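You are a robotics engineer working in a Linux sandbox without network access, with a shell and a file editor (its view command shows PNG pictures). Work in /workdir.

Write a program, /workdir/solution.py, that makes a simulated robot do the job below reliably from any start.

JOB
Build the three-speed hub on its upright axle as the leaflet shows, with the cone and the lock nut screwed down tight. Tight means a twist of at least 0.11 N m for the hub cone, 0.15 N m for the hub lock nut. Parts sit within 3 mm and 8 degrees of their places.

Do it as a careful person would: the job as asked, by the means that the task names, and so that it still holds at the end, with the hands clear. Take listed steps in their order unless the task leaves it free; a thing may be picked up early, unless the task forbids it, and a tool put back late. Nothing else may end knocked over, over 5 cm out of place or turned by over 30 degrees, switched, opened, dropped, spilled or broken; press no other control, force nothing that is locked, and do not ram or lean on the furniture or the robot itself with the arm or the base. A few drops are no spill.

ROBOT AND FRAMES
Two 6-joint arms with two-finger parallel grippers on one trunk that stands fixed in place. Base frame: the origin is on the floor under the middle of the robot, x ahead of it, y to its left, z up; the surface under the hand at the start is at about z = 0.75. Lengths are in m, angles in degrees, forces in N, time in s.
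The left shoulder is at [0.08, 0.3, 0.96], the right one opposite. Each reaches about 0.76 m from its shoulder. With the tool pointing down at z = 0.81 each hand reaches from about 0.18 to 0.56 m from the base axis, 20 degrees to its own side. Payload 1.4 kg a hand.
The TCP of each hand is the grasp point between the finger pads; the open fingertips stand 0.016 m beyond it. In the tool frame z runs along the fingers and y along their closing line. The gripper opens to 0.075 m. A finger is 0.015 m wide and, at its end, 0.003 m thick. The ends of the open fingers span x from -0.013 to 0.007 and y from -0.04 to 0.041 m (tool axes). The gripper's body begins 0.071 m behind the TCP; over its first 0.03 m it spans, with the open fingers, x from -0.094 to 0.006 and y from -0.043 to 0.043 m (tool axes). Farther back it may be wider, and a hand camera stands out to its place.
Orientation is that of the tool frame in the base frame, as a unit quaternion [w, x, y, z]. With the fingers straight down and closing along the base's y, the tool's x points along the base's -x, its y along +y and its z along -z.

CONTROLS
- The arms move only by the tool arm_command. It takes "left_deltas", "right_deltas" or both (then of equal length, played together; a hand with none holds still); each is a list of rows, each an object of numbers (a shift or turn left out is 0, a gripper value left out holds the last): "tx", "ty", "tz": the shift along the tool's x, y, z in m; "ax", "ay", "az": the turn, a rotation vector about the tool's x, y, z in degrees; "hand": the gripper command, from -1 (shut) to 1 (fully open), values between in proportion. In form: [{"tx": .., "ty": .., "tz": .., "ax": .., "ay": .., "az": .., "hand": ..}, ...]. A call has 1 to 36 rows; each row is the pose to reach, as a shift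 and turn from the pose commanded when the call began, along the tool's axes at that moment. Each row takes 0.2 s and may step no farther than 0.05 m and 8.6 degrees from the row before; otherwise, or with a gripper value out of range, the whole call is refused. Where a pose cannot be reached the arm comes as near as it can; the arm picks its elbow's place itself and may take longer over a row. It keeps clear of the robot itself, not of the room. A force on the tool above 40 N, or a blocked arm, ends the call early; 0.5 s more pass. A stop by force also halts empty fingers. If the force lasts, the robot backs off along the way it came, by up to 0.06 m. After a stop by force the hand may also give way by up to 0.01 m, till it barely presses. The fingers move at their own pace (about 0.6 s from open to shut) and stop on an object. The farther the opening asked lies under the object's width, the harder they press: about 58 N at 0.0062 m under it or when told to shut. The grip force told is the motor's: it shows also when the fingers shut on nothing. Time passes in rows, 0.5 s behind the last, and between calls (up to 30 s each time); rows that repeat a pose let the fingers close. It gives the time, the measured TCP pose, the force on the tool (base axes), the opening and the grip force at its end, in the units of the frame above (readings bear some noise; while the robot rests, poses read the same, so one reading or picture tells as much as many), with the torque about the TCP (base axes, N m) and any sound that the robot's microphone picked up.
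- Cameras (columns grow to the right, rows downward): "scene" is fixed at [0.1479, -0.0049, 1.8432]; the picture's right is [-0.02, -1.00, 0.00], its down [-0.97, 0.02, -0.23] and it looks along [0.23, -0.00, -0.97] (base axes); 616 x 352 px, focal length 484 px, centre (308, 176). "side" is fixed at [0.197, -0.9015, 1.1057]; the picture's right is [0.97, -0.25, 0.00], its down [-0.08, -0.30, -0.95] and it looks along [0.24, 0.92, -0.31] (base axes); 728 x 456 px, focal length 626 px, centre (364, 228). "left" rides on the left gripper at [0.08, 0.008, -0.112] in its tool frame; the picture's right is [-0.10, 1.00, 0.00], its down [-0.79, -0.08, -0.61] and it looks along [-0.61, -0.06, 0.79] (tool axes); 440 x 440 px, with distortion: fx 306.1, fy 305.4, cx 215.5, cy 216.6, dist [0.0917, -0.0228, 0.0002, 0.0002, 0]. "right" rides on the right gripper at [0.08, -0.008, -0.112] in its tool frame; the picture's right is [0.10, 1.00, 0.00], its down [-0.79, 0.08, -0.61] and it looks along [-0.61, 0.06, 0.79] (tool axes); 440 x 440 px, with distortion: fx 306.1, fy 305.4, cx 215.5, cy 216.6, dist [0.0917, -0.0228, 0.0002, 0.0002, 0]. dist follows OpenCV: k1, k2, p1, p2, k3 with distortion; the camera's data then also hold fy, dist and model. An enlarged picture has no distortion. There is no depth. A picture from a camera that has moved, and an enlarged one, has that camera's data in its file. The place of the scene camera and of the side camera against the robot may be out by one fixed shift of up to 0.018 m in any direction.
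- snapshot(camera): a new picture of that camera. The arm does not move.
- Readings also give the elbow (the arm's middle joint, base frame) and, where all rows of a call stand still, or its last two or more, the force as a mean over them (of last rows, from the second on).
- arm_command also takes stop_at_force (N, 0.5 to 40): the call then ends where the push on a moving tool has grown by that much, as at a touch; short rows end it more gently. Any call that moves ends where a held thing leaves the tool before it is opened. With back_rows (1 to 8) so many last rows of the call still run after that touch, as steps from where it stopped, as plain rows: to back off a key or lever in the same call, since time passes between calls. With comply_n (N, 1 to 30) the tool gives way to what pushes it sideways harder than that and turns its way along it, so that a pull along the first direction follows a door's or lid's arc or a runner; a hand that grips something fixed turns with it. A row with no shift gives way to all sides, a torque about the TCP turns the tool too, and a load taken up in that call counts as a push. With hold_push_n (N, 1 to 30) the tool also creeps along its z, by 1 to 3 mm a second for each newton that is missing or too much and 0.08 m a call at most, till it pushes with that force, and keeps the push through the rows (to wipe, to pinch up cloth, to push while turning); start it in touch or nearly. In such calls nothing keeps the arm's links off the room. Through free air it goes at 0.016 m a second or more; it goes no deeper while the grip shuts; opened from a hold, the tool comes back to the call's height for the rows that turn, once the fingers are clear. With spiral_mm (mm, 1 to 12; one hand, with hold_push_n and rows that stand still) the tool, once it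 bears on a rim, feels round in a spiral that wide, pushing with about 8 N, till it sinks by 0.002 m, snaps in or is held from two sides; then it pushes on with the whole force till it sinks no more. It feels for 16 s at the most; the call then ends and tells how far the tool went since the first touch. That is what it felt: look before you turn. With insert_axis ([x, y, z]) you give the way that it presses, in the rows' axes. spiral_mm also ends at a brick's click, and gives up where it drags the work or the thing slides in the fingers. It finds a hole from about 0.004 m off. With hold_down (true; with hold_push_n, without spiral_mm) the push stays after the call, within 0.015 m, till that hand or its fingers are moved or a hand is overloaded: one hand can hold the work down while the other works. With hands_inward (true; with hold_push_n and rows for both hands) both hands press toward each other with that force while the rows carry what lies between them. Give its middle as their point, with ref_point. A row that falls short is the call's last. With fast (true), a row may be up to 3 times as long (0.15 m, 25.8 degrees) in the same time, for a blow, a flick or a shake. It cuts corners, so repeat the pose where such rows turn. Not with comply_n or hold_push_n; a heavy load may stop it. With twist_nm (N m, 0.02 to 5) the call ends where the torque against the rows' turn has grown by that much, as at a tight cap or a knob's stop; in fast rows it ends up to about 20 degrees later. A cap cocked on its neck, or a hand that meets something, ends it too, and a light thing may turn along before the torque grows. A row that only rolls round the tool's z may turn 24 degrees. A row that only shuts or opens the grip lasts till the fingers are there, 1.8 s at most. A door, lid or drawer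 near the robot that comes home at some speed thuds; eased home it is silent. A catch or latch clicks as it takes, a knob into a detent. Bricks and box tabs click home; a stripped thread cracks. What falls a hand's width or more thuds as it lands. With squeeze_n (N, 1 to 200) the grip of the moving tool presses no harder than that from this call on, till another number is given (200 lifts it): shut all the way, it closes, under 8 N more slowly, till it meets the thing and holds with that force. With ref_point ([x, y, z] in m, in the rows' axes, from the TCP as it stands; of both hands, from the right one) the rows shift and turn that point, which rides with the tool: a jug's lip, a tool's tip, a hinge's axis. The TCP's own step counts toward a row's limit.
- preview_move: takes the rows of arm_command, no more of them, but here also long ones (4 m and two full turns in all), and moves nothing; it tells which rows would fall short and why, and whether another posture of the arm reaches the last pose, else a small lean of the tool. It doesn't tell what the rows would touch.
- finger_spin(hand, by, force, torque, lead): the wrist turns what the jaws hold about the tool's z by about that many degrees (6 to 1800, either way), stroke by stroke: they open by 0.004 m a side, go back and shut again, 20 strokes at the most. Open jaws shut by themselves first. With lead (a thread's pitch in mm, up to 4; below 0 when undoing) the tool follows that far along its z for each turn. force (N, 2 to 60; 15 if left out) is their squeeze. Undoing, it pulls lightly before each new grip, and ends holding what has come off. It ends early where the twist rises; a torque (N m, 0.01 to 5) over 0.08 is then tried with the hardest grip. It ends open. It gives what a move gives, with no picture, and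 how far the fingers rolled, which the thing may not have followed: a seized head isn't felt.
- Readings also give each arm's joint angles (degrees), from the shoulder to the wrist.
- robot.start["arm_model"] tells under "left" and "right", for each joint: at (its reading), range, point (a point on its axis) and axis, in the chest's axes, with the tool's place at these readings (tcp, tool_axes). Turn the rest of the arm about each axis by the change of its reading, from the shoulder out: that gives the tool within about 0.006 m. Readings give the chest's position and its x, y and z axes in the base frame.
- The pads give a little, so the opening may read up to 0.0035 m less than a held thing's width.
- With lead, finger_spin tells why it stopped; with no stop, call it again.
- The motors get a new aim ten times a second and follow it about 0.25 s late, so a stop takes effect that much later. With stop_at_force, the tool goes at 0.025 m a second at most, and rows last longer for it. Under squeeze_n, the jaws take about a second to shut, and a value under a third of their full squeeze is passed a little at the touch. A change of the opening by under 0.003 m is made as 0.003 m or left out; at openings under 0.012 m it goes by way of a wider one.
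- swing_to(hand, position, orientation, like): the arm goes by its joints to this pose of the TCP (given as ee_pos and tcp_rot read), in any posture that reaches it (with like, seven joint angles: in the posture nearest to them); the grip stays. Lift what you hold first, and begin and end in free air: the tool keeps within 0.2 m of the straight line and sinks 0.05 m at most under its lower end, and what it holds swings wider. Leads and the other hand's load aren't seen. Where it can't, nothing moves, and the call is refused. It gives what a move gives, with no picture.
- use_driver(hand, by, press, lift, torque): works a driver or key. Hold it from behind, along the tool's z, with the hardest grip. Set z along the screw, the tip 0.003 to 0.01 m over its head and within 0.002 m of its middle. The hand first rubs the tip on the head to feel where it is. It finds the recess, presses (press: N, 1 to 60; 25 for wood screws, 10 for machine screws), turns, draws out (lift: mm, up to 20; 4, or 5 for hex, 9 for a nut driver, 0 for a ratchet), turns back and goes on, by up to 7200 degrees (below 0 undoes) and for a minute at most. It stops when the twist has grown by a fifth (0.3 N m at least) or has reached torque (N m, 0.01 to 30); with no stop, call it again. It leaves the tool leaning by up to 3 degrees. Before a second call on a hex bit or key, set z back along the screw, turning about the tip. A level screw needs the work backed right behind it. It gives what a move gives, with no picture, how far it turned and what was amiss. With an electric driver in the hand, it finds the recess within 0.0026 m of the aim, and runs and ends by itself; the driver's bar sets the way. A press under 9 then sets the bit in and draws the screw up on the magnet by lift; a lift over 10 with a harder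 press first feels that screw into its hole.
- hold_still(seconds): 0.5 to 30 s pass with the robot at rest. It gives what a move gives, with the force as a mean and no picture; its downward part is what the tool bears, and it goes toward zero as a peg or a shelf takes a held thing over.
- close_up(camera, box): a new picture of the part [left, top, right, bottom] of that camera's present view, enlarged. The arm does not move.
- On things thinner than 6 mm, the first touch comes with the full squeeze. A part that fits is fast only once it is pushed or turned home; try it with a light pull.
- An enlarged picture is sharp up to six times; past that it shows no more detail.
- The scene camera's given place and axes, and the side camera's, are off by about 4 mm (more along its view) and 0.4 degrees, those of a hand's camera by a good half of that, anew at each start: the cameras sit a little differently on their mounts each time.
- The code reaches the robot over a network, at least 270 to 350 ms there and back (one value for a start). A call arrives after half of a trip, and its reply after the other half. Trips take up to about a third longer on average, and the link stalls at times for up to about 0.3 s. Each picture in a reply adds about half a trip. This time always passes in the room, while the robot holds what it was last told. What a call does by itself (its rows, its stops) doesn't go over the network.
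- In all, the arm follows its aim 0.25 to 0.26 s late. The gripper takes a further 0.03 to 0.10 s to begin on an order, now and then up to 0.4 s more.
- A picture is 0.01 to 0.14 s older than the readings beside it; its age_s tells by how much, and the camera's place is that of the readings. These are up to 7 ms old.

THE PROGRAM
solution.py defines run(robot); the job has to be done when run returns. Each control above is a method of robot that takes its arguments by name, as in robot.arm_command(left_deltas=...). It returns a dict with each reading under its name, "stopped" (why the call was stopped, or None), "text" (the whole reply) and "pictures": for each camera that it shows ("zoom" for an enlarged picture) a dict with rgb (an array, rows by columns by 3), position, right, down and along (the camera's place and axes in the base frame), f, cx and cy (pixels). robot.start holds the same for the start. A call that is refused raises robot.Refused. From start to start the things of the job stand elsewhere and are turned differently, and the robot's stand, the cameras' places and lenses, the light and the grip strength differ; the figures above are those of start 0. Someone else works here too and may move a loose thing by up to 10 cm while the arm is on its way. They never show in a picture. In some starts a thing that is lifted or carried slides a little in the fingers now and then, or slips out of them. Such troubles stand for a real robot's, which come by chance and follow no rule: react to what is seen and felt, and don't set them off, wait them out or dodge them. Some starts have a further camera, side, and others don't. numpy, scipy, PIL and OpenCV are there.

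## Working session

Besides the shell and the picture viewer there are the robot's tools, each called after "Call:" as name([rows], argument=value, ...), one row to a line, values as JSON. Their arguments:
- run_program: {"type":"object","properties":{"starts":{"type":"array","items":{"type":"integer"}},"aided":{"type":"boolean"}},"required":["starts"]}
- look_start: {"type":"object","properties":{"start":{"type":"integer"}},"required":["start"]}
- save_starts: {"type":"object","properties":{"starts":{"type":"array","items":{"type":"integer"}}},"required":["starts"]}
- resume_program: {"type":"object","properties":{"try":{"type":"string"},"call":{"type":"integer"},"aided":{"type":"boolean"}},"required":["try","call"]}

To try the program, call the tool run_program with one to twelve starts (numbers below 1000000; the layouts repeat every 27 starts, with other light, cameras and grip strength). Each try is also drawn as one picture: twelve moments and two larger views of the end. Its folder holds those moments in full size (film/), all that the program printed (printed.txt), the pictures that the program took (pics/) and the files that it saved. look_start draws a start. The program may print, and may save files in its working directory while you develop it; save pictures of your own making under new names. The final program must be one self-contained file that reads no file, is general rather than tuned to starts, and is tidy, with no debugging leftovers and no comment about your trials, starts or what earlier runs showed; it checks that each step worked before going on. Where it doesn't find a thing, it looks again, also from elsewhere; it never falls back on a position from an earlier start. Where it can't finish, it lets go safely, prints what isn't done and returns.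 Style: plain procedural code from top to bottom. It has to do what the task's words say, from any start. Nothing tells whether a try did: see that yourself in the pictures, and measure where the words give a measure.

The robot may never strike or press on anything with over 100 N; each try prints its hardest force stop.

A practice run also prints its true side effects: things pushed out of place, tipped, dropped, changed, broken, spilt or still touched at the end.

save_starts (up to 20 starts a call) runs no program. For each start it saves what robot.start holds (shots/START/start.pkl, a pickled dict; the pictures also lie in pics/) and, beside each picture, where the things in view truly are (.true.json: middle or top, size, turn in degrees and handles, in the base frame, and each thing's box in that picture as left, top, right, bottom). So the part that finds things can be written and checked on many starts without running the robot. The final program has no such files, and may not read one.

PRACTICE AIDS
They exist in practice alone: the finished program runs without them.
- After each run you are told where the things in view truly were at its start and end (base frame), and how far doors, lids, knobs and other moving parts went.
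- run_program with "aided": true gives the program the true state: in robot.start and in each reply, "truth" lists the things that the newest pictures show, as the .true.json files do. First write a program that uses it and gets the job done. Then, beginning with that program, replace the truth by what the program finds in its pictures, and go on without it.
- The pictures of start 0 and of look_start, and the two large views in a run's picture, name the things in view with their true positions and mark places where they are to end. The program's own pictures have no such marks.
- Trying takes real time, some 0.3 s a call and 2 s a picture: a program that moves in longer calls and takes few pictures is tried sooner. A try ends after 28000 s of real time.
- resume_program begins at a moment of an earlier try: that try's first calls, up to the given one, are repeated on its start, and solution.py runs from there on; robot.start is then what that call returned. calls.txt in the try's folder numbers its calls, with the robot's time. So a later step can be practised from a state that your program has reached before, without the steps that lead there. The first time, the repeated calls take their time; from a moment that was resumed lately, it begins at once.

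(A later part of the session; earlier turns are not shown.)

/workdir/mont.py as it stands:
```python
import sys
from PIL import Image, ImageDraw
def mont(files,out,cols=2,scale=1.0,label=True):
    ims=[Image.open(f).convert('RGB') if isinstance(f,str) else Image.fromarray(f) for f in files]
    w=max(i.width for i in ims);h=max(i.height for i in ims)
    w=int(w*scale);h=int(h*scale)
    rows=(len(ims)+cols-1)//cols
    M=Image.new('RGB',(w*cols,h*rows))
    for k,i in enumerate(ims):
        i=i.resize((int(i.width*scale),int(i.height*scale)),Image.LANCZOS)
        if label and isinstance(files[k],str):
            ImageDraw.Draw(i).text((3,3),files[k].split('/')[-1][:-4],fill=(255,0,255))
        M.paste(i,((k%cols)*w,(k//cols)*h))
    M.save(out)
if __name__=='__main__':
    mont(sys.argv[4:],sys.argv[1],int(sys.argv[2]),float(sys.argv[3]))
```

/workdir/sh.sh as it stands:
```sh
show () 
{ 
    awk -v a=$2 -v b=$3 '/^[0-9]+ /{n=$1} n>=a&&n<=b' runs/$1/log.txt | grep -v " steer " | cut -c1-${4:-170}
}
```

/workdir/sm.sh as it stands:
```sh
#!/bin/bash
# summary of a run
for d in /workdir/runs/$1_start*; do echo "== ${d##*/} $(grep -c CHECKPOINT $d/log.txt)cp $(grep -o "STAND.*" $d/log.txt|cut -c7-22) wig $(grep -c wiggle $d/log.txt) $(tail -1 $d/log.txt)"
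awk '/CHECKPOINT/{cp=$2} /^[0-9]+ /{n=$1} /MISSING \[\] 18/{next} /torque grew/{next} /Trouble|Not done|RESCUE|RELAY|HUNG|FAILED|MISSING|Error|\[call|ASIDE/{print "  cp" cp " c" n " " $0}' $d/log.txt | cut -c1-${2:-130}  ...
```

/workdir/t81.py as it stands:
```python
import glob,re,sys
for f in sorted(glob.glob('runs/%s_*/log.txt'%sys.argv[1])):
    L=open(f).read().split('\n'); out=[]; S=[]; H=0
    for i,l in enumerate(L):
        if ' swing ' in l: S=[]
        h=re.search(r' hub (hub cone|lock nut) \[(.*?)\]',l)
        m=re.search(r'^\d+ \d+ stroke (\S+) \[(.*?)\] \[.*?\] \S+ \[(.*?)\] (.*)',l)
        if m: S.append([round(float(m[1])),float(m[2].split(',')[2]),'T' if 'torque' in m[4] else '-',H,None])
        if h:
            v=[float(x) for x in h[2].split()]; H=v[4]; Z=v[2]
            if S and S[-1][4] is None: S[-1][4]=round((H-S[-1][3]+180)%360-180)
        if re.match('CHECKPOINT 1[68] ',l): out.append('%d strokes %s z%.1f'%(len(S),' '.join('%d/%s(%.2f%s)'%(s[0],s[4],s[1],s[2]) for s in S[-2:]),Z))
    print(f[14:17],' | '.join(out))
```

Call:
run_program(starts=[460,462,463,464,465,470,471,472,473,474,475,477])

```text
start 460: the program ran to its end; ended at 2590 s after 1666 calls; force stops 0; side effects: none; picture: runs/053_start460/film.png
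truly, at the start (base frame, m): large hub ball cage middle [0.229, 0.26, 0.753], turned -20.0 degrees; sprocket driver middle [0.463, 0.133, 0.762], turned 166.0 degrees; brass ball ring middle [0.33, 0.386, 0.756], turned 57.0 degrees; red clutch spring middle [0.591, 0.263, 0.754], turned 163.0 degrees; sliding clutch middle [0.502, -0.035, 0.754], turned -65.0 degrees; planet carrier middle [0.396, 0.297, 0.764], turned 58.0 degrees; toothed gear ring middle [0.294, 0.108, 0.771], turned -141.0 degrees; pawl plate middle [0.519, -0.356, 0.759], turned 11.0 degrees; hub shell middle [0.334, -0.277, 0.792], turned 92.0 degrees; small hub ball cage middle [0.451, -0.165, 0.753], turned -147.0 degrees; green axle spacer middle [0.327, -0.382, 0.754], turned -96.0 degrees; planet gear middle [0.301, -0.204, 0.756], turned 33.0 degrees; planet gear middle [0.41, -0.072, 0.756], turned 57.0 degrees; planet gear middle [0.507, 0.334, 0.756], turned 39.0 degrees; blue pawl middle [0.403, 0.023, 0.755], turned 11.0 degrees; blue pawl middle [0.515, -0.265, 0.755], turned 7.0 degrees
truly, at the end (base frame, m): large hub ball cage middle [0.445, -0.005, 0.782], turned 59.0 degrees; sprocket driver middle [0.445, -0.005, 0.793], turned 167.0 degrees; brass ball ring middle [0.445, -0.005, 0.795], turned -9.0 degrees; red clutch spring middle [0.445, -0.005, 0.81], turned 145.0 degrees; sliding clutch middle [0.445, -0.005, 0.819], turned -93.0 degrees; planet carrier middle [0.445, -0.005, 0.836], turned 31.0 degrees; toothed gear ring middle [0.445, -0.005, 0.822], turned 178.0 degrees; pawl plate middle [0.444, -0.005, 0.851], turned 152.0 degrees; hub shell middle [0.445, -0.005, 0.835], turned 120.0 degrees; small hub ball cage middle [0.445, -0.005, 0.876], turned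 -150.0 degrees; green axle spacer middle [0.446, -0.005, 0.895], turned -27.0 degrees; planet gear middle [0.459, -0.005, 0.837], turned -82.0 degrees; planet gear middle [0.438, -0.017, 0.837], turned 63.0 degrees; planet gear middle [0.437, 0.008, 0.837], turned -21.0 degrees; blue pawl middle [0.46, -0.007, 0.855], turned -26.0 degrees; blue pawl middle [0.428, -0.003, 0.855], turned 152.0 degrees

start 462: the program ran to its end; ended at 2462 s after 1550 calls; force stops 0; side effects: none; picture: runs/053_start462/film.png
truly, at the start (base frame, m): large hub ball cage middle [0.273, 0.064, 0.753], turned -124.0 degrees; sprocket driver middle [0.434, 0.222, 0.762], turned 80.0 degrees; brass ball ring middle [0.243, 0.17, 0.756], turned 8.0 degrees; red clutch spring middle [0.217, -0.157, 0.754], turned -70.0 degrees; sliding clutch middle [0.469, 0.143, 0.754], turned -139.0 degrees; planet carrier middle [0.342, 0.139, 0.764], turned 25.0 degrees; toothed gear ring middle [0.404, -0.136, 0.771], turned 154.0 degrees; pawl plate middle [0.391, -0.458, 0.759], turned -138.0 degrees; hub shell middle [0.579, -0.448, 0.792], turned 82.0 degrees; small hub ball cage middle [0.398, -0.28, 0.753], turned -48.0 degrees; green axle spacer middle [0.431, -0.206, 0.754], turned 147.0 degrees; planet gear middle [0.529, 0.313, 0.756], turned 124.0 degrees; planet gear middle [0.457, -0.003, 0.756], turned 13.0 degrees; planet gear middle [0.309, -0.127, 0.756], turned 168.0 degrees; blue pawl middle [0.464, -0.09, 0.755], turned 19.0 degrees; blue pawl middle [0.524, -0.2, 0.755], turned 0.0 degrees
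truly, at the end (base frame, m): large hub ball cage middle [0.395, -0.055, 0.782], turned 173.0 degrees; sprocket driver middle [0.395, -0.055, 0.793], turned 78.0 degrees; brass ball ring middle [0.394, -0.055, 0.795], turned 81.0 degrees; red clutch spring middle [0.395, -0.055, 0.81], turned -11.0 degrees; sliding clutch middle [0.395, -0.055, 0.819], turned 133.0 degrees; planet carrier middle [0.395, -0.055, 0.836], turned 37.0 degrees; toothed gear ring middle [0.395, -0.055, 0.822], turned 130.0 degrees; pawl plate middle [0.395, -0.055, 0.851], turned 157.0 degrees; hub shell middle [0.395, -0.055, 0.835], turned 112.0 degrees; small hub ball cage middle [0.395, -0.055, 0.876], turned -40.0 degrees; green axle spacer middle [0.395, -0.055, 0.895], turned 143.0 degrees; planet gear middle [0.386, -0.044, 0.837], turned 71.0 degrees; planet gear middle [0.409, -0.053, 0.837], turned -127.0 degrees; planet gear middle [0.389, -0.069, 0.837], turned 175.0 degrees; blue pawl middle [0.378, -0.054, 0.855], turned 156.0 degrees; blue pawl middle [0.411, -0.057, 0.855], turned -26.0 degrees

start 463: the program ran to its end; ended at 2157 s after 1492 calls; force stops 0; side effects: none; picture: runs/053_start463/film.png
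truly, at the start (base frame, m): large hub ball cage middle [0.521, -0.019, 0.753], turned -146.0 degrees; sprocket driver middle [0.281, 0.369, 0.762], turned 65.0 degrees; brass ball ring middle [0.4, 0.411, 0.756], turned -141.0 degrees; red clutch spring middle [0.483, 0.205, 0.754], turned -54.0 degrees; sliding clutch middle [0.53, 0.081, 0.754], turned 172.0 degrees; planet carrier middle [0.514, 0.31, 0.764], turned 1.0 degrees; toothed gear ring middle [0.45, -0.027, 0.771], turned -49.0 degrees; pawl plate middle [0.562, 0.217, 0.759], turned 24.0 degrees; hub shell middle [0.371, -0.248, 0.792], turned -91.0 degrees; small hub ball cage middle [0.384, 0.039, 0.753], turned 85.0 degrees; green axle spacer middle [0.305, 0.021, 0.754], turned -109.0 degrees; planet gear middle [0.294, 0.25, 0.756], turned -77.0 degrees; planet gear middle [0.391, -0.098, 0.756], turned -163.0 degrees; planet gear middle [0.269, 0.303, 0.756], turned 144.0 degrees; blue pawl middle [0.365, 0.172, 0.755], turned -48.0 degrees; blue pawl middle [0.341, 0.206, 0.755], turned -46.0 degrees
truly, at the end (base frame, m):

start 464: the program ran to its end; ended at 2617 s after 1658 calls; force stops 0; side effects: none; picture: runs/053_start464/film.png
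truly, at the start (base frame, m): large hub ball cage middle [0.405, 0.231, 0.753], turned -96.0 degrees; sprocket driver middle [0.502, 0.363, 0.762], turned 25.0 degrees; brass ball ring middle [0.482, 0.191, 0.756], turned 41.0 degrees; red clutch spring middle [0.592, 0.257, 0.754], turned 117.0 degrees; sliding clutch middle [0.575, 0.034, 0.754], turned -119.0 degrees; planet carrier middle [0.523, -0.051, 0.764], turned -104.0 degrees; toothed gear ring middle [0.324, -0.133, 0.771], turned 124.0 degrees; pawl plate middle [0.345, 0.074, 0.759], turned -72.0 degrees; hub shell middle [0.52, -0.176, 0.792], turned 174.0 degrees; small hub ball cage middle [0.363, -0.059, 0.753], turned 41.0 degrees; green axle spacer middle [0.596, -0.04, 0.754], turned 46.0 degrees; planet gear middle [0.623, 0.068, 0.756], turned -171.0 degrees; planet gear middle [0.661, 0.023, 0.756], turned 0.0 degrees; planet gear middle [0.57, 0.144, 0.756], turned 85.0 degrees; blue pawl middle [0.41, 0.144, 0.755], turned -39.0 degrees; blue pawl middle [0.387, 0.009, 0.755], turned -158.0 degrees
truly, at the end (base frame, m): large hub ball cage middle [0.495, 0.095, 0.782], turned -100.0 degrees; sprocket driver middle [0.495, 0.095, 0.793], turned 0.0 degrees; brass ball ring middle [0.495, 0.095, 0.795], turned 37.0 degrees; red clutch spring middle [0.495, 0.095, 0.81], turned 105.0 degrees; sliding clutch middle [0.495, 0.095, 0.819], turned 179.0 degrees; planet carrier middle [0.495, 0.095, 0.836], turned -34.0 degrees; toothed gear ring middle [0.494, 0.095, 0.822], turned 167.0 degrees; pawl plate middle [0.494, 0.094, 0.851], turned -154.0 degrees; hub shell middle [0.495, 0.095, 0.835], turned -171.0 degrees; small hub ball cage middle [0.495, 0.095, 0.876], turned 76.0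 degrees; green axle spacer middle [0.495, 0.095, 0.895], turned 47.0 degrees; planet gear middle [0.501, 0.082, 0.837], turned -12.0 degrees; planet gear middle [0.502, 0.107, 0.837], turned -89.0 degrees; planet gear middle [0.48, 0.095, 0.837], turned 114.0 degrees; blue pawl middle [0.483, 0.083, 0.855], turned -154.0 degrees; blue pawl middle [0.506, 0.106, 0.855], turned 27.0 degrees

start 465: the program ran to its end; ended at 2232 s after 1360 calls; force stops 0; side effects: none; picture: runs/053_start465/film.png
truly, at the start (base frame, m): large hub ball cage middle [0.432, 0.305, 0.753], turned -77.0 degrees; sprocket driver middle [0.313, 0.014, 0.762], turned 10.0 degrees; brass ball ring middle [0.366, 0.253, 0.756], turned 87.0 degrees; red clutch spring middle [0.284, 0.392, 0.754], turned 100.0 degrees; sliding clutch middle [0.286, 0.185, 0.754], turned 147.0 degrees; planet carrier middle [0.32, 0.108, 0.764], turned 111.0 degrees; toothed gear ring middle [0.411, -0.172, 0.771], turned -1.0 degrees; pawl plate middle [0.402, -0.332, 0.759], turned 14.0 degrees; hub shell middle [0.519, -0.002, 0.792], turned -135.0 degrees; small hub ball cage middle [0.348, -0.259, 0.753], turned 180.0 degrees; green axle spacer middle [0.567, -0.221, 0.754], turned -161.0 degrees; planet gear middle [0.403, -0.067, 0.756], turned -25.0 degrees; planet gear middle [0.553, 0.388, 0.756], turned -40.0 degrees; planet gear middle [0.443, 0.14, 0.756], turned 110.0 degrees; blue pawl middle [0.408, -0.117, 0.755], turned -121.0 degrees; blue pawl middle [0.486, -0.425, 0.755], turned 84.0 degrees
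truly, at the end (base frame, m): large hub ball cage middle [0.445, -0.005, 0.782], turned -87.0 degrees; sprocket driver middle [0.445, -0.005, 0.793], turned 40.0 degrees; brass ball ring middle [0.445, -0.005, 0.795], turned 82.0 degrees; red clutch spring middle [0.445, -0.005, 0.81], turned 21.0 degrees; sliding clutch middle [0.445, -0.005, 0.819], turned 101.0 degrees; planet carrier middle [0.445, -0.005, 0.836], turned -165.0 degrees; toothed gear ring middle [0.445, -0.005, 0.822], turned -5.0 degrees; pawl plate middle [0.445, -0.005, 0.851], turned -166.0 degrees; hub shell middle [0.445, -0.005, 0.835], turned -178.0 degrees; small hub ball cage middle [0.445, -0.005, 0.876], turned -176.0 degrees; green axle spacer middle [0.446, -0.005, 0.895], turned -154.0 degrees; planet gear middle [0.454, 0.005, 0.837], turned 161.0 degrees; planet gear middle [0.431, -0.002, 0.837], turned -70.0 degrees; planet gear middle [0.449, -0.019, 0.837], turned 171.0 degrees; blue pawl middle [0.458, 0.004, 0.855], turned 15.0 degrees; blue pawl middle [0.431, -0.014, 0.855], turned -166.0 degrees

start 470: the program ran to its end; ended at 2656 s after 1681 calls; force stops 0; side effects: none; picture: runs/053_start470/film.png
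truly, at the start (base frame, m): large hub ball cage middle [0.463, -0.236, 0.753], turned 37.0 degrees; sprocket driver middle [0.401, -0.052, 0.762], turned -86.0 degrees; brass ball ring middle [0.619, 0.203, 0.756], turned -27.0 degrees; red clutch spring middle [0.312, 0.082, 0.754], turned 167.0 degrees; sliding clutch middle [0.401, 0.078, 0.754], turned -118.0 degrees; planet carrier middle [0.34, 0.183, 0.764], turned -55.0 degrees; toothed gear ring middle [0.533, -0.295, 0.771], turned 1.0 degrees; pawl plate middle [0.452, 0.21, 0.759], turned -24.0 degrees; hub shell middle [0.491, -0.393, 0.792], turned 167.0 degrees; small hub ball cage middle [0.354, -0.314, 0.753], turned 150.0 degrees; green axle spacer middle [0.591, 0.049, 0.754], turned -141.0 degrees; planet gear middle [0.337, -0.238, 0.756], turned 172.0 degrees; planet gear middle [0.375, 0.306, 0.756], turned -27.0 degrees; planet gear middle [0.46, 0.296, 0.756], turned -134.0 degrees; blue pawl middle [0.458, -0.089, 0.755], turned -100.0 degrees; blue pawl middle [0.54, 0.056, 0.755], turned -88.0 degrees
truly, at the end (base frame, m): large hub ball cage middle [0.495, -0.005, 0.782], turned 48.0 degrees; sprocket driver middle [0.495, -0.005, 0.793], turned -106.0 degrees; brass ball ring middle [0.495, -0.005, 0.795], turned -55.0 degrees; sliding clutch middle [0.495, -0.005, 0.819], turned -157.0 degrees; planet carrier middle [0.495, -0.005, 0.836], turned -42.0 degrees; toothed gear ring middle [0.495, -0.005, 0.822], turned 22.0 degrees; pawl plate middle [0.495, -0.005, 0.851], turned -162.0 degrees; hub shell middle [0.495, -0.005, 0.835], turned -159.0 degrees; small hub ball cage middle [0.495, -0.005, 0.876], turned 174.0 degrees; green axle spacer middle [0.495, -0.005,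 0.895], turned -141.0 degrees; planet gear middle [0.504, 0.006, 0.837], turned 90.0 degrees; blue pawl middle [0.508, 0.005, 0.855], turned 20.0 degrees; blue pawl middle [0.482, -0.015, 0.855], turned -163.0 degrees; hub cone middle [0.495, -0.005, 0.886], turned 155.0 degrees; hub lock nut middle [0.495, -0.005, 0.903], turned -29.0 degrees; stabiliser nut middle [0.095, -0.57, 0.754], turned 180.0 degrees

start 471: the program ran to its end; ended at 2347 s after 1471 calls; force stops 0; side effects: none; picture: runs/053_start471/film.png
truly, at the start (base frame, m): large hub ball cage middle [0.332, 0.053, 0.753], turned 111.0 degrees; sprocket driver middle [0.294, -0.015, 0.762], turned 5.0 degrees; brass ball ring middle [0.252, 0.181, 0.756], turned 127.0 degrees; red clutch spring middle [0.42, 0.404, 0.754], turned 103.0 degrees; sliding clutch middle [0.264, 0.3, 0.754], turned 85.0 degrees; planet carrier middle [0.434, -0.039, 0.764], turned 91.0 degrees; toothed gear ring middle [0.376, -0.132, 0.771], turned 16.0 degrees; pawl plate middle [0.547, 0.219, 0.759], turned -21.0 degrees; hub shell middle [0.273, -0.255, 0.792], turned 178.0 degrees; small hub ball cage middle [0.376, 0.068, 0.753], turned -172.0 degrees; green axle spacer middle [0.543, 0.151, 0.754], turned 10.0 degrees; planet gear middle [0.331, 0.344, 0.756], turned -42.0 degrees; planet gear middle [0.323, 0.111, 0.756], turned -149.0 degrees; planet gear middle [0.38, 0.129, 0.756], turned 99.0 degrees; blue pawl middle [0.517, -0.08, 0.755], turned 21.0 degrees; blue pawl middle [0.478, -0.361, 0.755], turned -62.0 degrees
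truly, at the end (base frame, m): large hub ball cage middle [0.445, 0.095, 0.782], turned 143.0 degrees; sprocket driver middle [0.445, 0.095, 0.793], turned 85.0 degrees; brass ball ring middle [0.445, 0.095, 0.795], turned -161.0 degrees; red clutch spring middle [0.445, 0.095, 0.81], turned 85.0 degrees; sliding clutch middle [0.445, 0.095, 0.819], turned 25.0 degrees; planet carrier middle [0.445, 0.095, 0.836], turned 166.0 degrees; toothed gear ring middle [0.445, 0.095, 0.822], turned 52.0 degrees; pawl plate middle [0.445, 0.094, 0.851], turned 166.0 degrees; hub shell middle [0.445, 0.095, 0.835], turned 132.0 degrees; small hub ball cage middle [0.445, 0.095, 0.876], turned -157.0 degrees; green axle spacer middle [0.445, 0.095, 0.895], turned 32.0 degrees; planet gear middle [0.459, 0.099, 0.837], turned 115.0 degrees; planet gear middle [0.434, 0.104, 0.837], turned -148.0 degrees; planet gear middle [0.442, 0.081, 0.837], turned -159.0 degrees; blue pawl middle [0.429, 0.093, 0.855], turned 167.0 degrees; blue pawl middle [0.461, 0.096, 0.855], turned -14.0 degrees

start 472: the program ran to its end; ended at 2839 s after 1779 calls; force stops 0; side effects: none; picture: runs/053_start472/film.png
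truly, at the start (base frame, m): large hub ball cage middle [0.28, 0.127, 0.753], turned 50.0 degrees; sprocket driver middle [0.473, 0.281, 0.762], turned 93.0 degrees; brass ball ring middle [0.628, 0.334, 0.756], turned -153.0 degrees; red clutch spring middle [0.414, 0.104, 0.754], turned 58.0 degrees; sliding clutch middle [0.352, 0.288, 0.754], turned -142.0 degrees; planet carrier middle [0.557, 0.127, 0.764], turned 84.0 degrees; toothed gear ring middle [0.438, -0.195, 0.771], turned -10.0 degrees; pawl plate middle [0.3, -0.005, 0.759], turned 135.0 degrees; hub shell middle [0.272, -0.138, 0.792], turned 94.0 degrees; small hub ball cage middle [0.556, 0.04, 0.753], turned 53.0 degrees; green axle spacer middle [0.426, -0.083, 0.754], turned 11.0 degrees; planet gear middle [0.46, -0.137, 0.756], turned -144.0 degrees; hub cone middle [0.539, -0.278, 0.755], turned -39.0 degrees; hub lock nut middle [0.453, -0.26, 0.754], turned 10.0 degrees; hub leaflet middle [0.71, -0.02, 0.883], turned -87.0 degrees
truly, at the end (base frame, m): sprocket driver middle [0.445, -0.005, 0.793], turned 78.0 degrees; brass ball ring middle [0.445, -0.004, 0.795], turned -168.0 degrees; red clutch spring middle [0.445, -0.005, 0.81], turned 72.0 degrees; sliding clutch middle [0.445, -0.005, 0.819], turned -168.0 degrees; planet carrier middle [0.445, -0.005, 0.836], turned 132.0 degrees; toothed gear ring middle [0.444, -0.005, 0.822], turned -3.0 degrees; pawl plate middle [0.445, -0.005, 0.851], turned 10.0 degrees; hub shell middle [0.445, -0.005, 0.835], turned 71.0 degrees; small hub ball cage middle [0.445, -0.005, 0.876], turned 64.0 degrees; green axle spacer middle [0.445, -0.005, 0.895], turned -55.0 degrees; planet gear middle [0.442, 0.009, 0.837], turned -57.0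 degrees; planet gear middle [0.435, -0.015, 0.837], turned -47.0 degrees; planet gear middle [0.459, -0.009, 0.837], turned 170.0 degrees; blue pawl middle [0.431, -0.013, 0.855], turned -169.0 degrees; hub cone middle [0.445, -0.005, 0.886], turned -21.0 degrees; hub lock nut middle [0.445, -0.005, 0.903], turned 34.0 degrees

start 473: the program ran to its end; ended at 2338 s after 1428 calls; force stops 0; side effects: none; picture: runs/053_start473/film.png
truly, at the start (base frame, m): large hub ball cage middle [0.584, 0.028, 0.753], turned -162.0 degrees; sprocket driver middle [0.533, 0.26, 0.762], turned 148.0 degrees; brass ball ring middle [0.541, 0.157, 0.756], turned 127.0 degrees; red clutch spring middle [0.393, 0.12, 0.754], turned -100.0 degrees; sliding clutch middle [0.433, 0.231, 0.754], turned 8.0 degrees; planet carrier middle [0.494, 0.388, 0.764], turned -142.0 degrees; toothed gear ring middle [0.362, -0.157, 0.771], turned -145.0 degrees; pawl plate middle [0.511, -0.186, 0.759], turned 121.0 degrees; hub shell middle [0.695, -0.235, 0.792], turned -102.0 degrees; small hub ball cage middle [0.608, -0.234, 0.753], turned -164.0 degrees; green axle spacer middle [0.546, -0.024, 0.754], turned -176.0 degrees; planet gear middle [0.432, 0.385, 0.756], turned -160.0 degrees; planet gear middle [0.273, -0.005, 0.756], turned 23.0 degrees; planet gear middle [0.381, 0.163, 0.756], turned 2.0 degrees; blue pawl middle [0.383, -0.091, 0.755], turned 100.0 degrees; hub cone middle [0.511, -0.268, 0.755], turned 101.0 degrees
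truly, at the end (base frame, m): large hub ball cage middle [0.495, 0.045, 0.782], turned -117.0 degrees; sprocket driver middle [0.495, 0.045, 0.793], turned 131.0 degrees; brass ball ring middle [0.495, 0.045, 0.795], turned 126.0 degrees; red clutch spring middle [0.495, 0.045, 0.81], turned -96.0 degrees; sliding clutch middle [0.495, 0.045, 0.819], turned -87.0 degrees; planet carrier middle [0.495, 0.045, 0.836], turned 90.0 degrees; toothed gear ring middle [0.494, 0.045, 0.822], turned -148.0 degrees; pawl plate middle [0.495, 0.045, 0.851], turned -29.0 degrees; hub shell middle [0.495, 0.045, 0.835], turned -81.0 degrees; small hub ball cage middle [0.495, 0.045, 0.876], turned -148.0 degrees; green axle spacer middle [0.496, 0.045, 0.895], turned 173.0 degrees; planet gear middle [0.502, 0.032, 0.837], turned -48.0 degrees; planet gear middle [0.481, 0.045, 0.837], turned -50.0 degrees; planet gear middle [0.502, 0.057, 0.837], turned -98.0 degrees; blue pawl middle [0.51, 0.042, 0.855], turned -28.0 degrees; hub cone middle [0.495, 0.045, 0.886], turned 136.0 degrees

start 474: the program ran to its end; ended at 2441 s after 1517 calls; force stops 0; side effects: none; picture: runs/053_start474/film.png
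truly, at the start (base frame, m): large hub ball cage middle [0.401, 0.252, 0.753], turned 78.0 degrees; sprocket driver middle [0.525, 0.262, 0.762], turned -45.0 degrees; brass ball ring middle [0.482, 0.412, 0.756], turned -78.0 degrees; red clutch spring middle [0.557, -0.055, 0.754], turned -97.0 degrees; sliding clutch middle [0.441, 0.189, 0.754], turned 161.0 degrees; planet carrier middle [0.26, 0.028, 0.764], turned -176.0 degrees; toothed gear ring middle [0.435, -0.161, 0.771], turned -44.0 degrees; pawl plate middle [0.417, -0.236, 0.759], turned -72.0 degrees; hub shell middle [0.262, -0.071, 0.792], turned 85.0 degrees; small hub ball cage middle [0.494, 0.141, 0.753], turned 75.0 degrees; planet gear middle [0.348, -0.089, 0.756], turned 98.0 degrees; planet gear middle [0.294, 0.272, 0.756], turned 112.0 degrees; planet gear middle [0.389, 0.136, 0.756], turned -5.0 degrees; blue pawl middle [0.497, -0.236, 0.755], turned -5.0 degrees; blue pawl middle [0.568, 0.046, 0.755], turned 31.0 degrees; hub cone middle [0.659, -0.344, 0.755], turned 129.0 degrees
truly, at the end (base frame, m): large hub ball cage middle [0.445, 0.045, 0.782], turned 72.0 degrees; sprocket driver middle [0.445, 0.045, 0.793], turned -56.0 degrees; brass ball ring middle [0.445, 0.045, 0.795], turned -103.0 degrees; red clutch spring middle [0.445, 0.045, 0.81], turned -74.0 degrees; sliding clutch middle [0.445, 0.045, 0.819], turned -126.0 degrees; planet carrier middle [0.445, 0.045, 0.836], turned -83.0 degrees; toothed gear ring middle [0.445, 0.045, 0.822], turned -41.0 degrees; pawl plate middle [0.445, 0.045, 0.851], turned 158.0 degrees; hub shell middle [0.445, 0.045, 0.835], turned 130.0 degrees; small hub ball cage middle [0.445, 0.045, 0.876], turned 81.0 degrees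; green axle spacer middle [0.445, 0.045, 0.895], turned 141.0 degrees; planet gear middle [0.459, 0.047, 0.837], turned -143.0 degrees; planet gear middle [0.436, 0.057, 0.837], turned 134.0 degrees; planet gear middle [0.439, 0.032, 0.837], turned 7.0 degrees; blue pawl middle [0.462, 0.044, 0.855], turned -23.0 degrees; blue pawl middle [0.429, 0.046, 0.855], turned 159.0 degrees

start 475: the program ran to its end; ended at 2336 s after 1470 calls; force stops 0; side effects: none; picture: runs/053_start475/film.png
truly, at the start (base frame, m): large hub ball cage middle [0.478, 0.412, 0.753], turned -156.0 degrees; sprocket driver middle [0.615, 0.176, 0.762], turned -51.0 degrees; brass ball ring middle [0.575, 0.348, 0.756], turned 111.0 degrees; red clutch spring middle [0.403, -0.107, 0.754], turned 5.0 degrees; sliding clutch middle [0.535, 0.158, 0.754], turned 160.0 degrees; planet carrier middle [0.591, -0.119, 0.764], turned -124.0 degrees; toothed gear ring middle [0.555, -0.013, 0.771], turned -69.0 degrees; pawl plate middle [0.626, -0.306, 0.759], turned 175.0 degrees; hub shell middle [0.348, -0.185, 0.792], turned -6.0 degrees; small hub ball cage middle [0.584, -0.232, 0.753], turned 138.0 degrees; green axle spacer middle [0.291, 0.018, 0.754], turned 156.0 degrees; planet gear middle [0.342, 0.005, 0.756], turned 156.0 degrees; planet gear middle [0.423, 0.123, 0.756], turned -80.0 degrees; planet gear middle [0.402, 0.324, 0.756], turned -153.0 degrees; blue pawl middle [0.538, -0.262, 0.755], turned 169.0 degrees; hub cone middle [0.385, 0.156, 0.755], turned -172.0 degrees
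truly, at the end (base frame, m): large hub ball cage middle [0.495, 0.045, 0.782], turned 163.0 degrees; sprocket driver middle [0.495, 0.045, 0.793], turned -66.0 degrees; brass ball ring middle [0.494, 0.045, 0.795], turned 103.0 degrees; red clutch spring middle [0.495, 0.045, 0.81], turned 41.0 degrees; sliding clutch middle [0.495, 0.045, 0.819], turned -166.0 degrees; planet carrier middle [0.495, 0.045, 0.836], turned -99.0 degrees; toothed gear ring middle [0.495, 0.045, 0.822], turned -80.0 degrees; pawl plate middle [0.494, 0.045, 0.851], turned 21.0 degrees; hub shell middle [0.495, 0.045, 0.835], turned 8.0 degrees; small hub ball cage middle [0.495, 0.045, 0.876], turned 159.0 degrees; green axle spacer middle [0.496, 0.045, 0.895], turned -163.0 degrees; planet gear middle [0.486, 0.034, 0.837], turned 163.0 degrees; planet gear middle [0.509, 0.043, 0.837], turned 116.0 degrees; hub cone middle [0.495, 0.045, 0.886], turned -166.0 degrees; hub lock nut middle [0.495, 0.045, 0.903], turned 56.0 degrees; stabiliser nut middle [0.095, -0.52, 0.754], turned 180.0 degrees

start 477: the program ran to its end; ended at 2697 s after 1580 calls; force stops 0; side effects: none; picture: runs/053_start477/film.png
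truly, at the start (base frame, m): large hub ball cage middle [0.608, 0.103, 0.753], turned 44.0 degrees; sprocket driver middle [0.575, 0.323, 0.762], turned -20.0 degrees; brass ball ring middle [0.463, 0.412, 0.756], turned -146.0 degrees; red clutch spring middle [0.344, 0.193, 0.754], turned -179.0 degrees; sliding clutch middle [0.494, 0.241, 0.754], turned 46.0 degrees; planet carrier middle [0.685, 0.387, 0.764], turned 128.0 degrees; toothed gear ring middle [0.409, 0.137, 0.771], turned 145.0 degrees; pawl plate middle [0.387, 0.275, 0.759], turned -159.0 degrees; hub shell middle [0.433, -0.222, 0.792], turned 77.0 degrees; small hub ball cage middle [0.525, -0.029, 0.753], turned 9.0 degrees; green axle spacer middle [0.599, -0.21, 0.754], turned 161.0 degrees; planet gear middle [0.618, 0.253, 0.756], turned -144.0 degrees; planet gear middle [0.448, 0.077, 0.756], turned 84.0 degrees; planet gear middle [0.38, 0.492, 0.756], turned 134.0 degrees; blue pawl middle [0.563, -0.051, 0.755], turned -60.0 degrees; blue pawl middle [0.435, -0.06, 0.755], turned -65.0 degrees
truly, at the end (base frame, m): large hub ball cage middle [0.495, 0.095, 0.782], turned 57.0 degrees; sprocket driver middle [0.495, 0.095, 0.793], turned -40.0 degrees; brass ball ring middle [0.495, 0.095, 0.795], turned 114.0 degrees; planet carrier middle [0.495, 0.095, 0.836], turned 139.0 degrees; toothed gear ring middle [0.494, 0.094, 0.822], turned 152.0 degrees; pawl plate middle [0.494, 0.095, 0.851], turned 19.0 degrees; hub shell middle [0.495, 0.095, 0.835], turned 108.0 degrees; small hub ball cage middle [0.495, 0.095, 0.876], turned 31.0 degrees; green axle spacer middle [0.495, 0.095, 0.895], turned -176.0 degrees; planet gear middle [0.509, 0.092, 0.837], turned 22.0 degrees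; planet gear middle [0.49, 0.109, 0.837], turned 4.0 degrees; planet gear middle [0.485, 0.084, 0.837], turned 152.0 degrees; blue pawl middle [0.507, 0.105, 0.855], turned 21.0 degrees; hub cone middle [0.495, 0.095, 0.886], turned -15.0 degrees; hub lock nut middle [0.495, 0.095, 0.903], turned 58.0 degrees; stabiliser nut middle [0.095, -0.47, 0.754], turned 180.0 degrees
```

```bash
cd /workdir; ./sm.sh 053 130 10; tail -n 3 runs/053_start463/log.txt; python3 t81.py 053 | cut -c1-200
```

```text
== 053_start460 19cp [437.23 -8.65] wig 16 calls 1666 wall 3826 in calls 3436 cpu 233
  cp0 c111 111 157 RESCUE blue pawl right 0 0 4.0 5.4
  cp1 c200 Trouble: the sprocket driver is not where it lay.
  cp2 c362 Trouble: the brass ball ring does not sit right in the fingers.
  cp4 c594 594 845 RELAY sliding clutch right 10 0 2.5 [340. 51.35] inf
  cp12 c1097 1097 1573 RELAY blue pawl right 20 270 4.0 [325.02 -9.99] inf
== 053_start462 19cp [387.82 -60.81] wig 1 calls 1550 wall 3531 in calls 3070 cpu 291
  cp3 c324 324 428 RELAY red spring right -10 30 4.0 [400. 59.19] inf
  cp5 c472    [call 473 arm_command] stopped=stopped in row 5 (left hand): the held thing left the tool; the commanded pose is now
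  cp5 c472 Trouble: the planet carrier slipped out of the fingers.
  cp11 c827 827 1162 RELAY blue pawl right 20 270 4.0 [423.68 75.52] inf
  cp11 c874 Trouble: the left arm has no clear way.
  cp12 c963 963 1414 RELAY blue pawl right 10 180 4.0 [423.68 82.87] inf
== 053_start463 14cp [441.02 91.] wig 7 calls 1492 wall 3155 in calls 2776 cpu 225
  cp2 c265 Trouble: the brass ball ring does not sit right in the fingers.
  cp2 c312    [call 314 arm_command] stopped=stopped in row 4 (right hand): the held thing left the tool; the commanded pose is no
  cp2 c312 Trouble: the brass ball ring slipped out of the fingers.
  cp2 c442 Trouble: the brass ball ring does not sit right in the fingers.
  cp11 c1006 1006 1387 RELAY blue pawl left 20 270 4.0 [414.98 -50.34] inf
  cp12 c1147 1147 1597 RELAY blue pawl left 20 270 4.0 [416.32 -45.32] inf
  cp13 c1268    [call 1270 arm_command] stopped=stopped in row 3 (right hand): the held thing left the tool; the commanded pose is
  cp13 c1268 Trouble: the hub shell slipped out of the fingers.
  cp13 c1421 Trouble: no hub shell is to be seen.
     x12
== 053_start464 19cp [489.3 94.89] wig 6 calls 1658 wall 3756 in calls 3360 cpu 230
  cp7 c578 Trouble: the planet gear is not where it lay.
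  cp12 c911 911 1329 RELAY blue pawl left 25 270 4.0 [354.98 36.24] inf
  cp12 c1028 Trouble: the blue pawl can't be lined up.
== 053_start465 19cp [449. -12.3] wig 5 calls 1360 wall 3191 in calls 2836 cpu 199
== 053_start470 19cp [496.5 -5.3] wig 8 calls 1681 wall 4099 in calls 3695 cpu 250
  cp0 c137 137 203 RESCUE blue pawl left 20 0 4.0 0
  cp0 c142 Trouble: the blue pawl is not where it lay.
  cp2 c355 Trouble: the brass ball ring does not sit right in the fingers.
  cp12 c1068 1068 1562 RELAY blue pawl left 20 270 4.0 [374.98 -3.96] inf
== 053_start471 19cp [448.28 87.88] wig 2 calls 1471 wall 3394 in calls 3032 cpu 205
  cp1 c167 Trouble: the sprocket driver is not where it lay.
  cp11 c760 760 1096 RELAY blue pawl right 20 270 4.0 [365.02 -33.46] inf
  cp11 c795 795 1141 RELAY blue pawl left 20 180 4.0 [345.02 -33.46] inf
  cp12 c878 878 1266 RELAY blue pawl right 20 270 4.0 [365.02 -30.77] inf
  cp14 c1093 1093 1587 HUNG small ball cage 2.1
== 053_start472 19cp [450.37 -9.43] wig 6 calls 1779 wall 3891 in calls 3470 cpu 257
  cp0 c188 Trouble: the large ball cage can't be lined up.
  cp2 c438 Trouble: the brass ball ring does not sit right in the fingers.
  cp7 c794 Trouble: the planet gear is not where it lay.
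  cp11 c1050 1050 1580 RELAY blue pawl right -20 180 4.0 [338.65 15.59] inf
  cp12 c1140 1140 1708 RELAY blue pawl left 20 270 4.0 [334.98 9.22] inf
== 053_start473 19cp [488.46 41.96] wig 13 calls 1428 wall 3492 in calls 3142 cpu 191
  cp12 c778 778 1156 RELAY blue pawl right 20 270 4.0 [365.02 63.3] inf
== 053_start474 19cp [447.95 33.75] wig 5 calls 1517 wall 3556 in calls 3200 cpu 212
  cp4 c393 Trouble: the sliding clutch is not where it lay.
  cp11 c831 831 1220 RELAY blue pawl right 20 270 4.0 [345.02 -7.6] inf
  cp12 c916 916 1346 RELAY blue pawl left 35 180 4.0 [345.02 -7.6] inf
== 053_start475 19cp [499.82 60.65] wig 7 calls 1470 wall 3348 in calls 2989 cpu 205
  cp12 c864 864 1261 RELAY blue pawl left 50 270 4.0 [294.8 120.65] inf
== 053_start477 19cp [489.24 108.18] wig 4 calls 1580 wall 3982 in calls 3586 cpu 242
  cp0 c117 117 186 RESCUE lock nut left 10 300 2.5 5.4
  cp0 c117 Trouble: the left arm has no clear way.
  cp0 c120 120 196 RESCUE lock nut left -10 60 4.0 5.4
  cp0 c130    [call 131 arm_command] stopped=None ['left hand out of reach, approached as far as the arm can: row 20 (row 20: join
  cp2 c308 Trouble: the brass ball ring does not sit right in the fingers.
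  cp10 c877    [call 878 arm_command] stopped=stopped in row 5 (left hand): the held thing left the tool; the commanded pose is no
  cp10 c877 Trouble: the pawl plate slipped out of the fingers.
  cp12 c1007 1007 1610 RELAY blue pawl right 30 0 4.0 [397.4 -67.32] inf
Trouble: no hub shell is to be seen.
Not done: hub shell, small ball cage, hub cone, green spacer, lock nut.
calls 1492 wall 3155 in calls 2776 cpu 225
460 11 strokes -134/-134(-0.09T) -24/-24(-0.05T) z129.7 | 20 strokes -15/-16(-0.10T) -5/-6(-0.09T) z148.3
462 11 strokes -123/-123(-0.02T) -9/-9(-0.12T) z129.8 | 20 strokes -30/-30(-0.06T) -4/-5(-0.12T) z148.2
463 
464 11 strokes -100/-100(-0.20T) -17/-17(-0.11T) z129.7 | 20 strokes -21/-21(-0.02T) -4/-4(-0.04T) z148.2
465 11 strokes -122/-122(-0.08T) -14/-14(0.00T) z129.6 | 19 strokes -110/-108(0.04T) -5/-5(-0.10T) z148.4
470 13 strokes -17/-17(-0.09T) -17/-17(-0.13T) z129.7 | 20 strokes -22/-21(0.08T) -7/-7(-0.10T) z148.2
471 11 strokes -130/-130(-0.11T) -20/-20(-0.10T) z129.7 | 20 strokes -7/-7(-0.12T) -5/-5(-0.12T) z148.2
472 11 strokes -98/-98(-0.09T) -2/-2(-0.16T) z129.6 | 20 strokes -16/-16(-0.02T) -10/-11(-0.05T) z148.2
473 13 strokes -23/-23(-0.07T) -11/-11(-0.16T) z129.8 | 20 strokes -47/-48(-0.07T) -7/-7(-0.11T) z148.3
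474 11 strokes -105/-105(-0.09T) -20/-20(-0.14T) z129.8 | 20 strokes -6/-7(-0.12T) -4/-5(-0.09T) z148.3
475 12 strokes -33/-33(-0.05T) -3/-3(-0.10T) z129.8 | 19 strokes -106/-104(-0.01T) -8/-10(-0.11T) z148.3
477 11 strokes -139/-139(-0.07T) -31/-31(0.00T) z129.7 | 19 strokes -105/-104(-0.07T) -6/-7(-0.11T) z148.3
```

View /workdir/runs/053_start463/film.png

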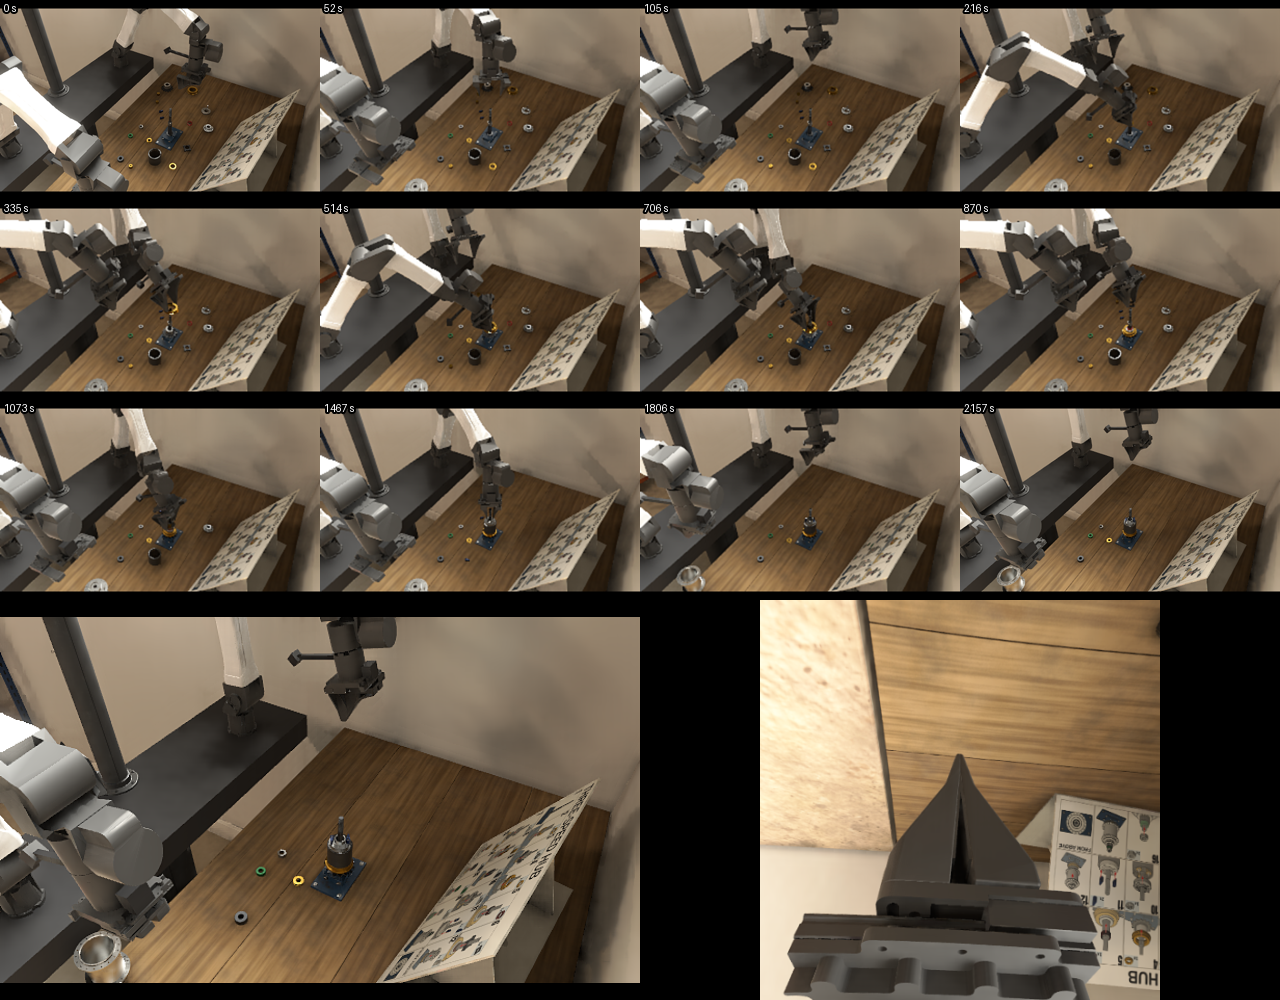

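```bash
cd /workdir && . ./sh.sh; show 053_start463 1252 1300 150 | head -30; grep CHECKPOINT runs/053_start463/log.txt | tail -1; grep CHECKPOINT runs/052_start437/log.txt | tail -1; cat x14.py; cat x15.py; ls runs/053_start463/n12[6-9]*identify* | head; python3 mont.py m.png 4 0.7 runs/052_start437/n0957_hand.jpg runs/052_start437/n0973_identify287.jpg runs/052_start437/n0983_identify292.jpg $(ls runs/053_start463/n12[6-9]*identify* | head -1)
```

```text
1252 1764 anchor right stand 0.77 [0.68 -0.68 0.1 -0.07 0.04 -0.17]
1253 1764 hub pawl plate [-0.21 -0.29 91.42 0.3 -163.89] [0.13 -0.21 -0.58] [0.63 0.7]
1254 1764 hub blue pawl [-14.95 -4.47 99.28 0.62 -67.24] [-0.27 -0. -0.38] [0.77 0.67]
1255 1764 hub blue pawl [-15.01 -4.4 99.34 0.58 -68.27] [-0.1 0.01 -0.07] [0.72 0.63]
CHECKPOINT 13 call 1255 t 1764.1
1256 1764 preview right [355.91 -251.71 840.23] 10.0 35.0 3 every row is in reach
1257 1764 preview right [355.5 -251.78 839.85] 10.0 40.0 3 every row is in reach
1258 1764 preview right [355.07 -251.86 839.35] 10.0 45.0 3 every row is in reach
1258 1764 WAY hub shell right 45 10 4.0 25.75 3.18
1261 1774 look right hub shell 0.68 [2.33 -1.89 0.3 -0.19 -0.55 0.]
1264 1777 look right hub shell 0.68 [-0.14 0.07 0.29 -0.2 -0.48 -0.]
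1265 1779 width 36.5 57.1
1268 1782 hand right hub shell 0.72 [2.54 -0.06 0.66 0.07 -2.77 0.]
1268 1782 adrift right False [-14.06 -2.45 -13.73 -0.53 3.49 0.09]
   [call 1270 arm_command] stopped=stopped in row 3 (right hand): the held thing left the tool; the commanded pose is now the measured one ['stopped i
Trouble: the hub shell slipped out of the fingers.
1271 1788 adrift right True [0.13 -0.12 -2.8 -0.05 0.16 0.1]
1278 1798 scan right [234. -300. 998.] 12 [170. -395. 875. 575.] [array([752., 99., 750.])] 2292
1280 1800 scan right [226. -256. 999.] 12 [170. -395. 875. 575.] [array([752., 99., 750.])] 346
1282 1804 scan right [208. -215. 999.] 0 [170. -395. 875. 575.] [array([752., 99., 750.])] 147
1284 1806 scan right [225. -256. 999.] 0 [170. -395. 875. 575.] [array([752., 99., 750.])] 119
1285 1806 identify planet carrier 0.13 | pawl plate 0.10 |
1287 1810 scan right [209. -217. 1000.] 0 [170. -395. 875. 575.] [array([752., 99., 750.])] 115
1289 1813 scan right [259. -189. 999.] 0 [170. -395. 875. 575.] [array([752., 99., 750.])] 19656
1294 1821 scan left [410. 297. 1001.] 12 [170. -395. 875. 575.] [array([752., 99., 750.])] 11427
1296 1825 scan left [227. 344. 999.] 0 [170. -395. 875. 575.] [array([752., 99., 750.])] 6202
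1300 1831 scan right [399. -209. 1001.] 12 [170. -395. 875. 575.] [array([752., 99., 750.])] 3716
CHECKPOINT 13 call 1255 t 1764.1
CHECKPOINT 13 call 941 t 1389.6
CASES={420:('045_start420',10,11,'pawl plate',(536,0)),417:('045_start417',12,13,'blue pawl',(480,-370)),153:('040_start153',0,0,'lock nut',None)}
CASE=CASES[420]
def run(robot):
    cv2.setNumThreads(1)
    robot=Tap(robot); NOTE['robot']=robot; t0=time.time(); now=robot.start
    try:
        job=restore(robot,'/workdir/runs/%s/cp_%d.pkl'%CASE[:2])
        for a in job.arms:
            take_readings(a,now); a.command=a.read; a.aim=tool_now(a); a.adrift=True; a.opening=a.width if a.width>3 else 0; a.held=None
        job.parts=[p for p in job.parts if p.fitted or p.kind.name!=CASE[3]]
        job.tried=[]; free_hands(job)
        search(job,np.array([*CASE[4],750.]))
        for n,k in list(enumerate(ORDER))[CASE[1]:CASE[2]]:
            if not build(job,k): print('FAILED',n,k.name); break
            checkpoint(job,str(n+1))
        clear_hands(job)
    except Exception: print(traceback.format_exc()[-1200:])
    print('calls',robot.n,'wall',round(time.time()-t0),'in calls',round(robot.wall),'cpu',round(time.process_time()))
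RESUME=('045_start324',0); TODO=[(PLANET,0),(SPACER,0),(CONE,0),(SMALL_CAGE,0),(CARRIER,0),(CARRIER,1),(BALL_RING,1),(DRIVER,1),(PLATE,1),(NUT,0),(CONE,1),(GEAR_RING,1)]
def tip(job,part,roll):
    kind=part.kind; opts=[]
    for arm,pitch in product(job.arms,(-35,-30,-20,50)):
        opts+=[SimpleNamespace(cost=c+(pitch+35)/5*(pitch<0),arm=arm,pitch=pitch,grip=g,gap=4,lowest=0.0) for c,g in best_grips(job,arm,part,part.pose,pitch,(90,270) if kind is PAWL else kind.grips,1)]
    if not opts: raise Trouble('no pick')
    for way in sorted(opts,key=lambda w:w.cost):
        arm=way.arm; end=way.end=50 if way.pitch<0 else -35; way.roll=roll*np.sign(way.pitch-end); at=turnover_spot(job,part,way)
        if at is not None: break
    else: raise Trouble('no spot')
    take(job,part,way); make_room(job,arm,at); travel(job,arm,raised(at,kind.radius+25))
    if kind in (NUT,SPACER,CONE,SMALL_CAGE,SPRING,CLUTCH,PLATE): move(arm,tool_pose(arm.aim[:3,3],yaw_of(at),end+np.sign(end)*4))
    lower(arm,held_height(arm)-apply(held_pose(arm),kind.studs)[:,2].min()+TABLE-6,5,press=8)
    if roll: roll_over(arm,toward(yaw_of(at))*np.sign(way.pitch-end))
    let_go(arm); job.parts=[p for p in job.parts if p is not part]; search(job,at[:3,3])
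def run(robot):
    cv2.setNumThreads(1)
    robot=Tap(robot); NOTE['robot']=robot; t0=time.time()
    try:
        job=restore(robot,'/workdir/runs/%s/cp_%d.pkl'%RESUME)
        for kind,roll in TODO:
            job.tried=[]; print('== TIP',kind.name,roll,robot.n)
            try: tip(job,lying(job,kind)[0],roll)
            except (Trouble,IndexError) as e: print('== tip failed',e); free_hands(job); search(job)
            for _ in range(4):
                tipped=[p for p in job.parts if p.kind.proper]
                if not tipped: break
                try: stand_up(job,tipped[0])
                except Trouble as e:
                    print('Trouble',e); free_hands(job)
                    if isinstance(e,Lost): job.parts=[p for p in job.parts if p is not e.part]; look_again(job,e.part)
            print('== RESULT',[p.kind.name for p in job.parts if p.kind.proper],'missing',[k.name for k in missing(job)])
            job.parts=[p for p in job.parts if not p.kind.proper]
        clear_hands(job)
    except Exception: print(traceback.format_exc()[-1200:])
runs/053_start463/n1285_identify334.jpg
```

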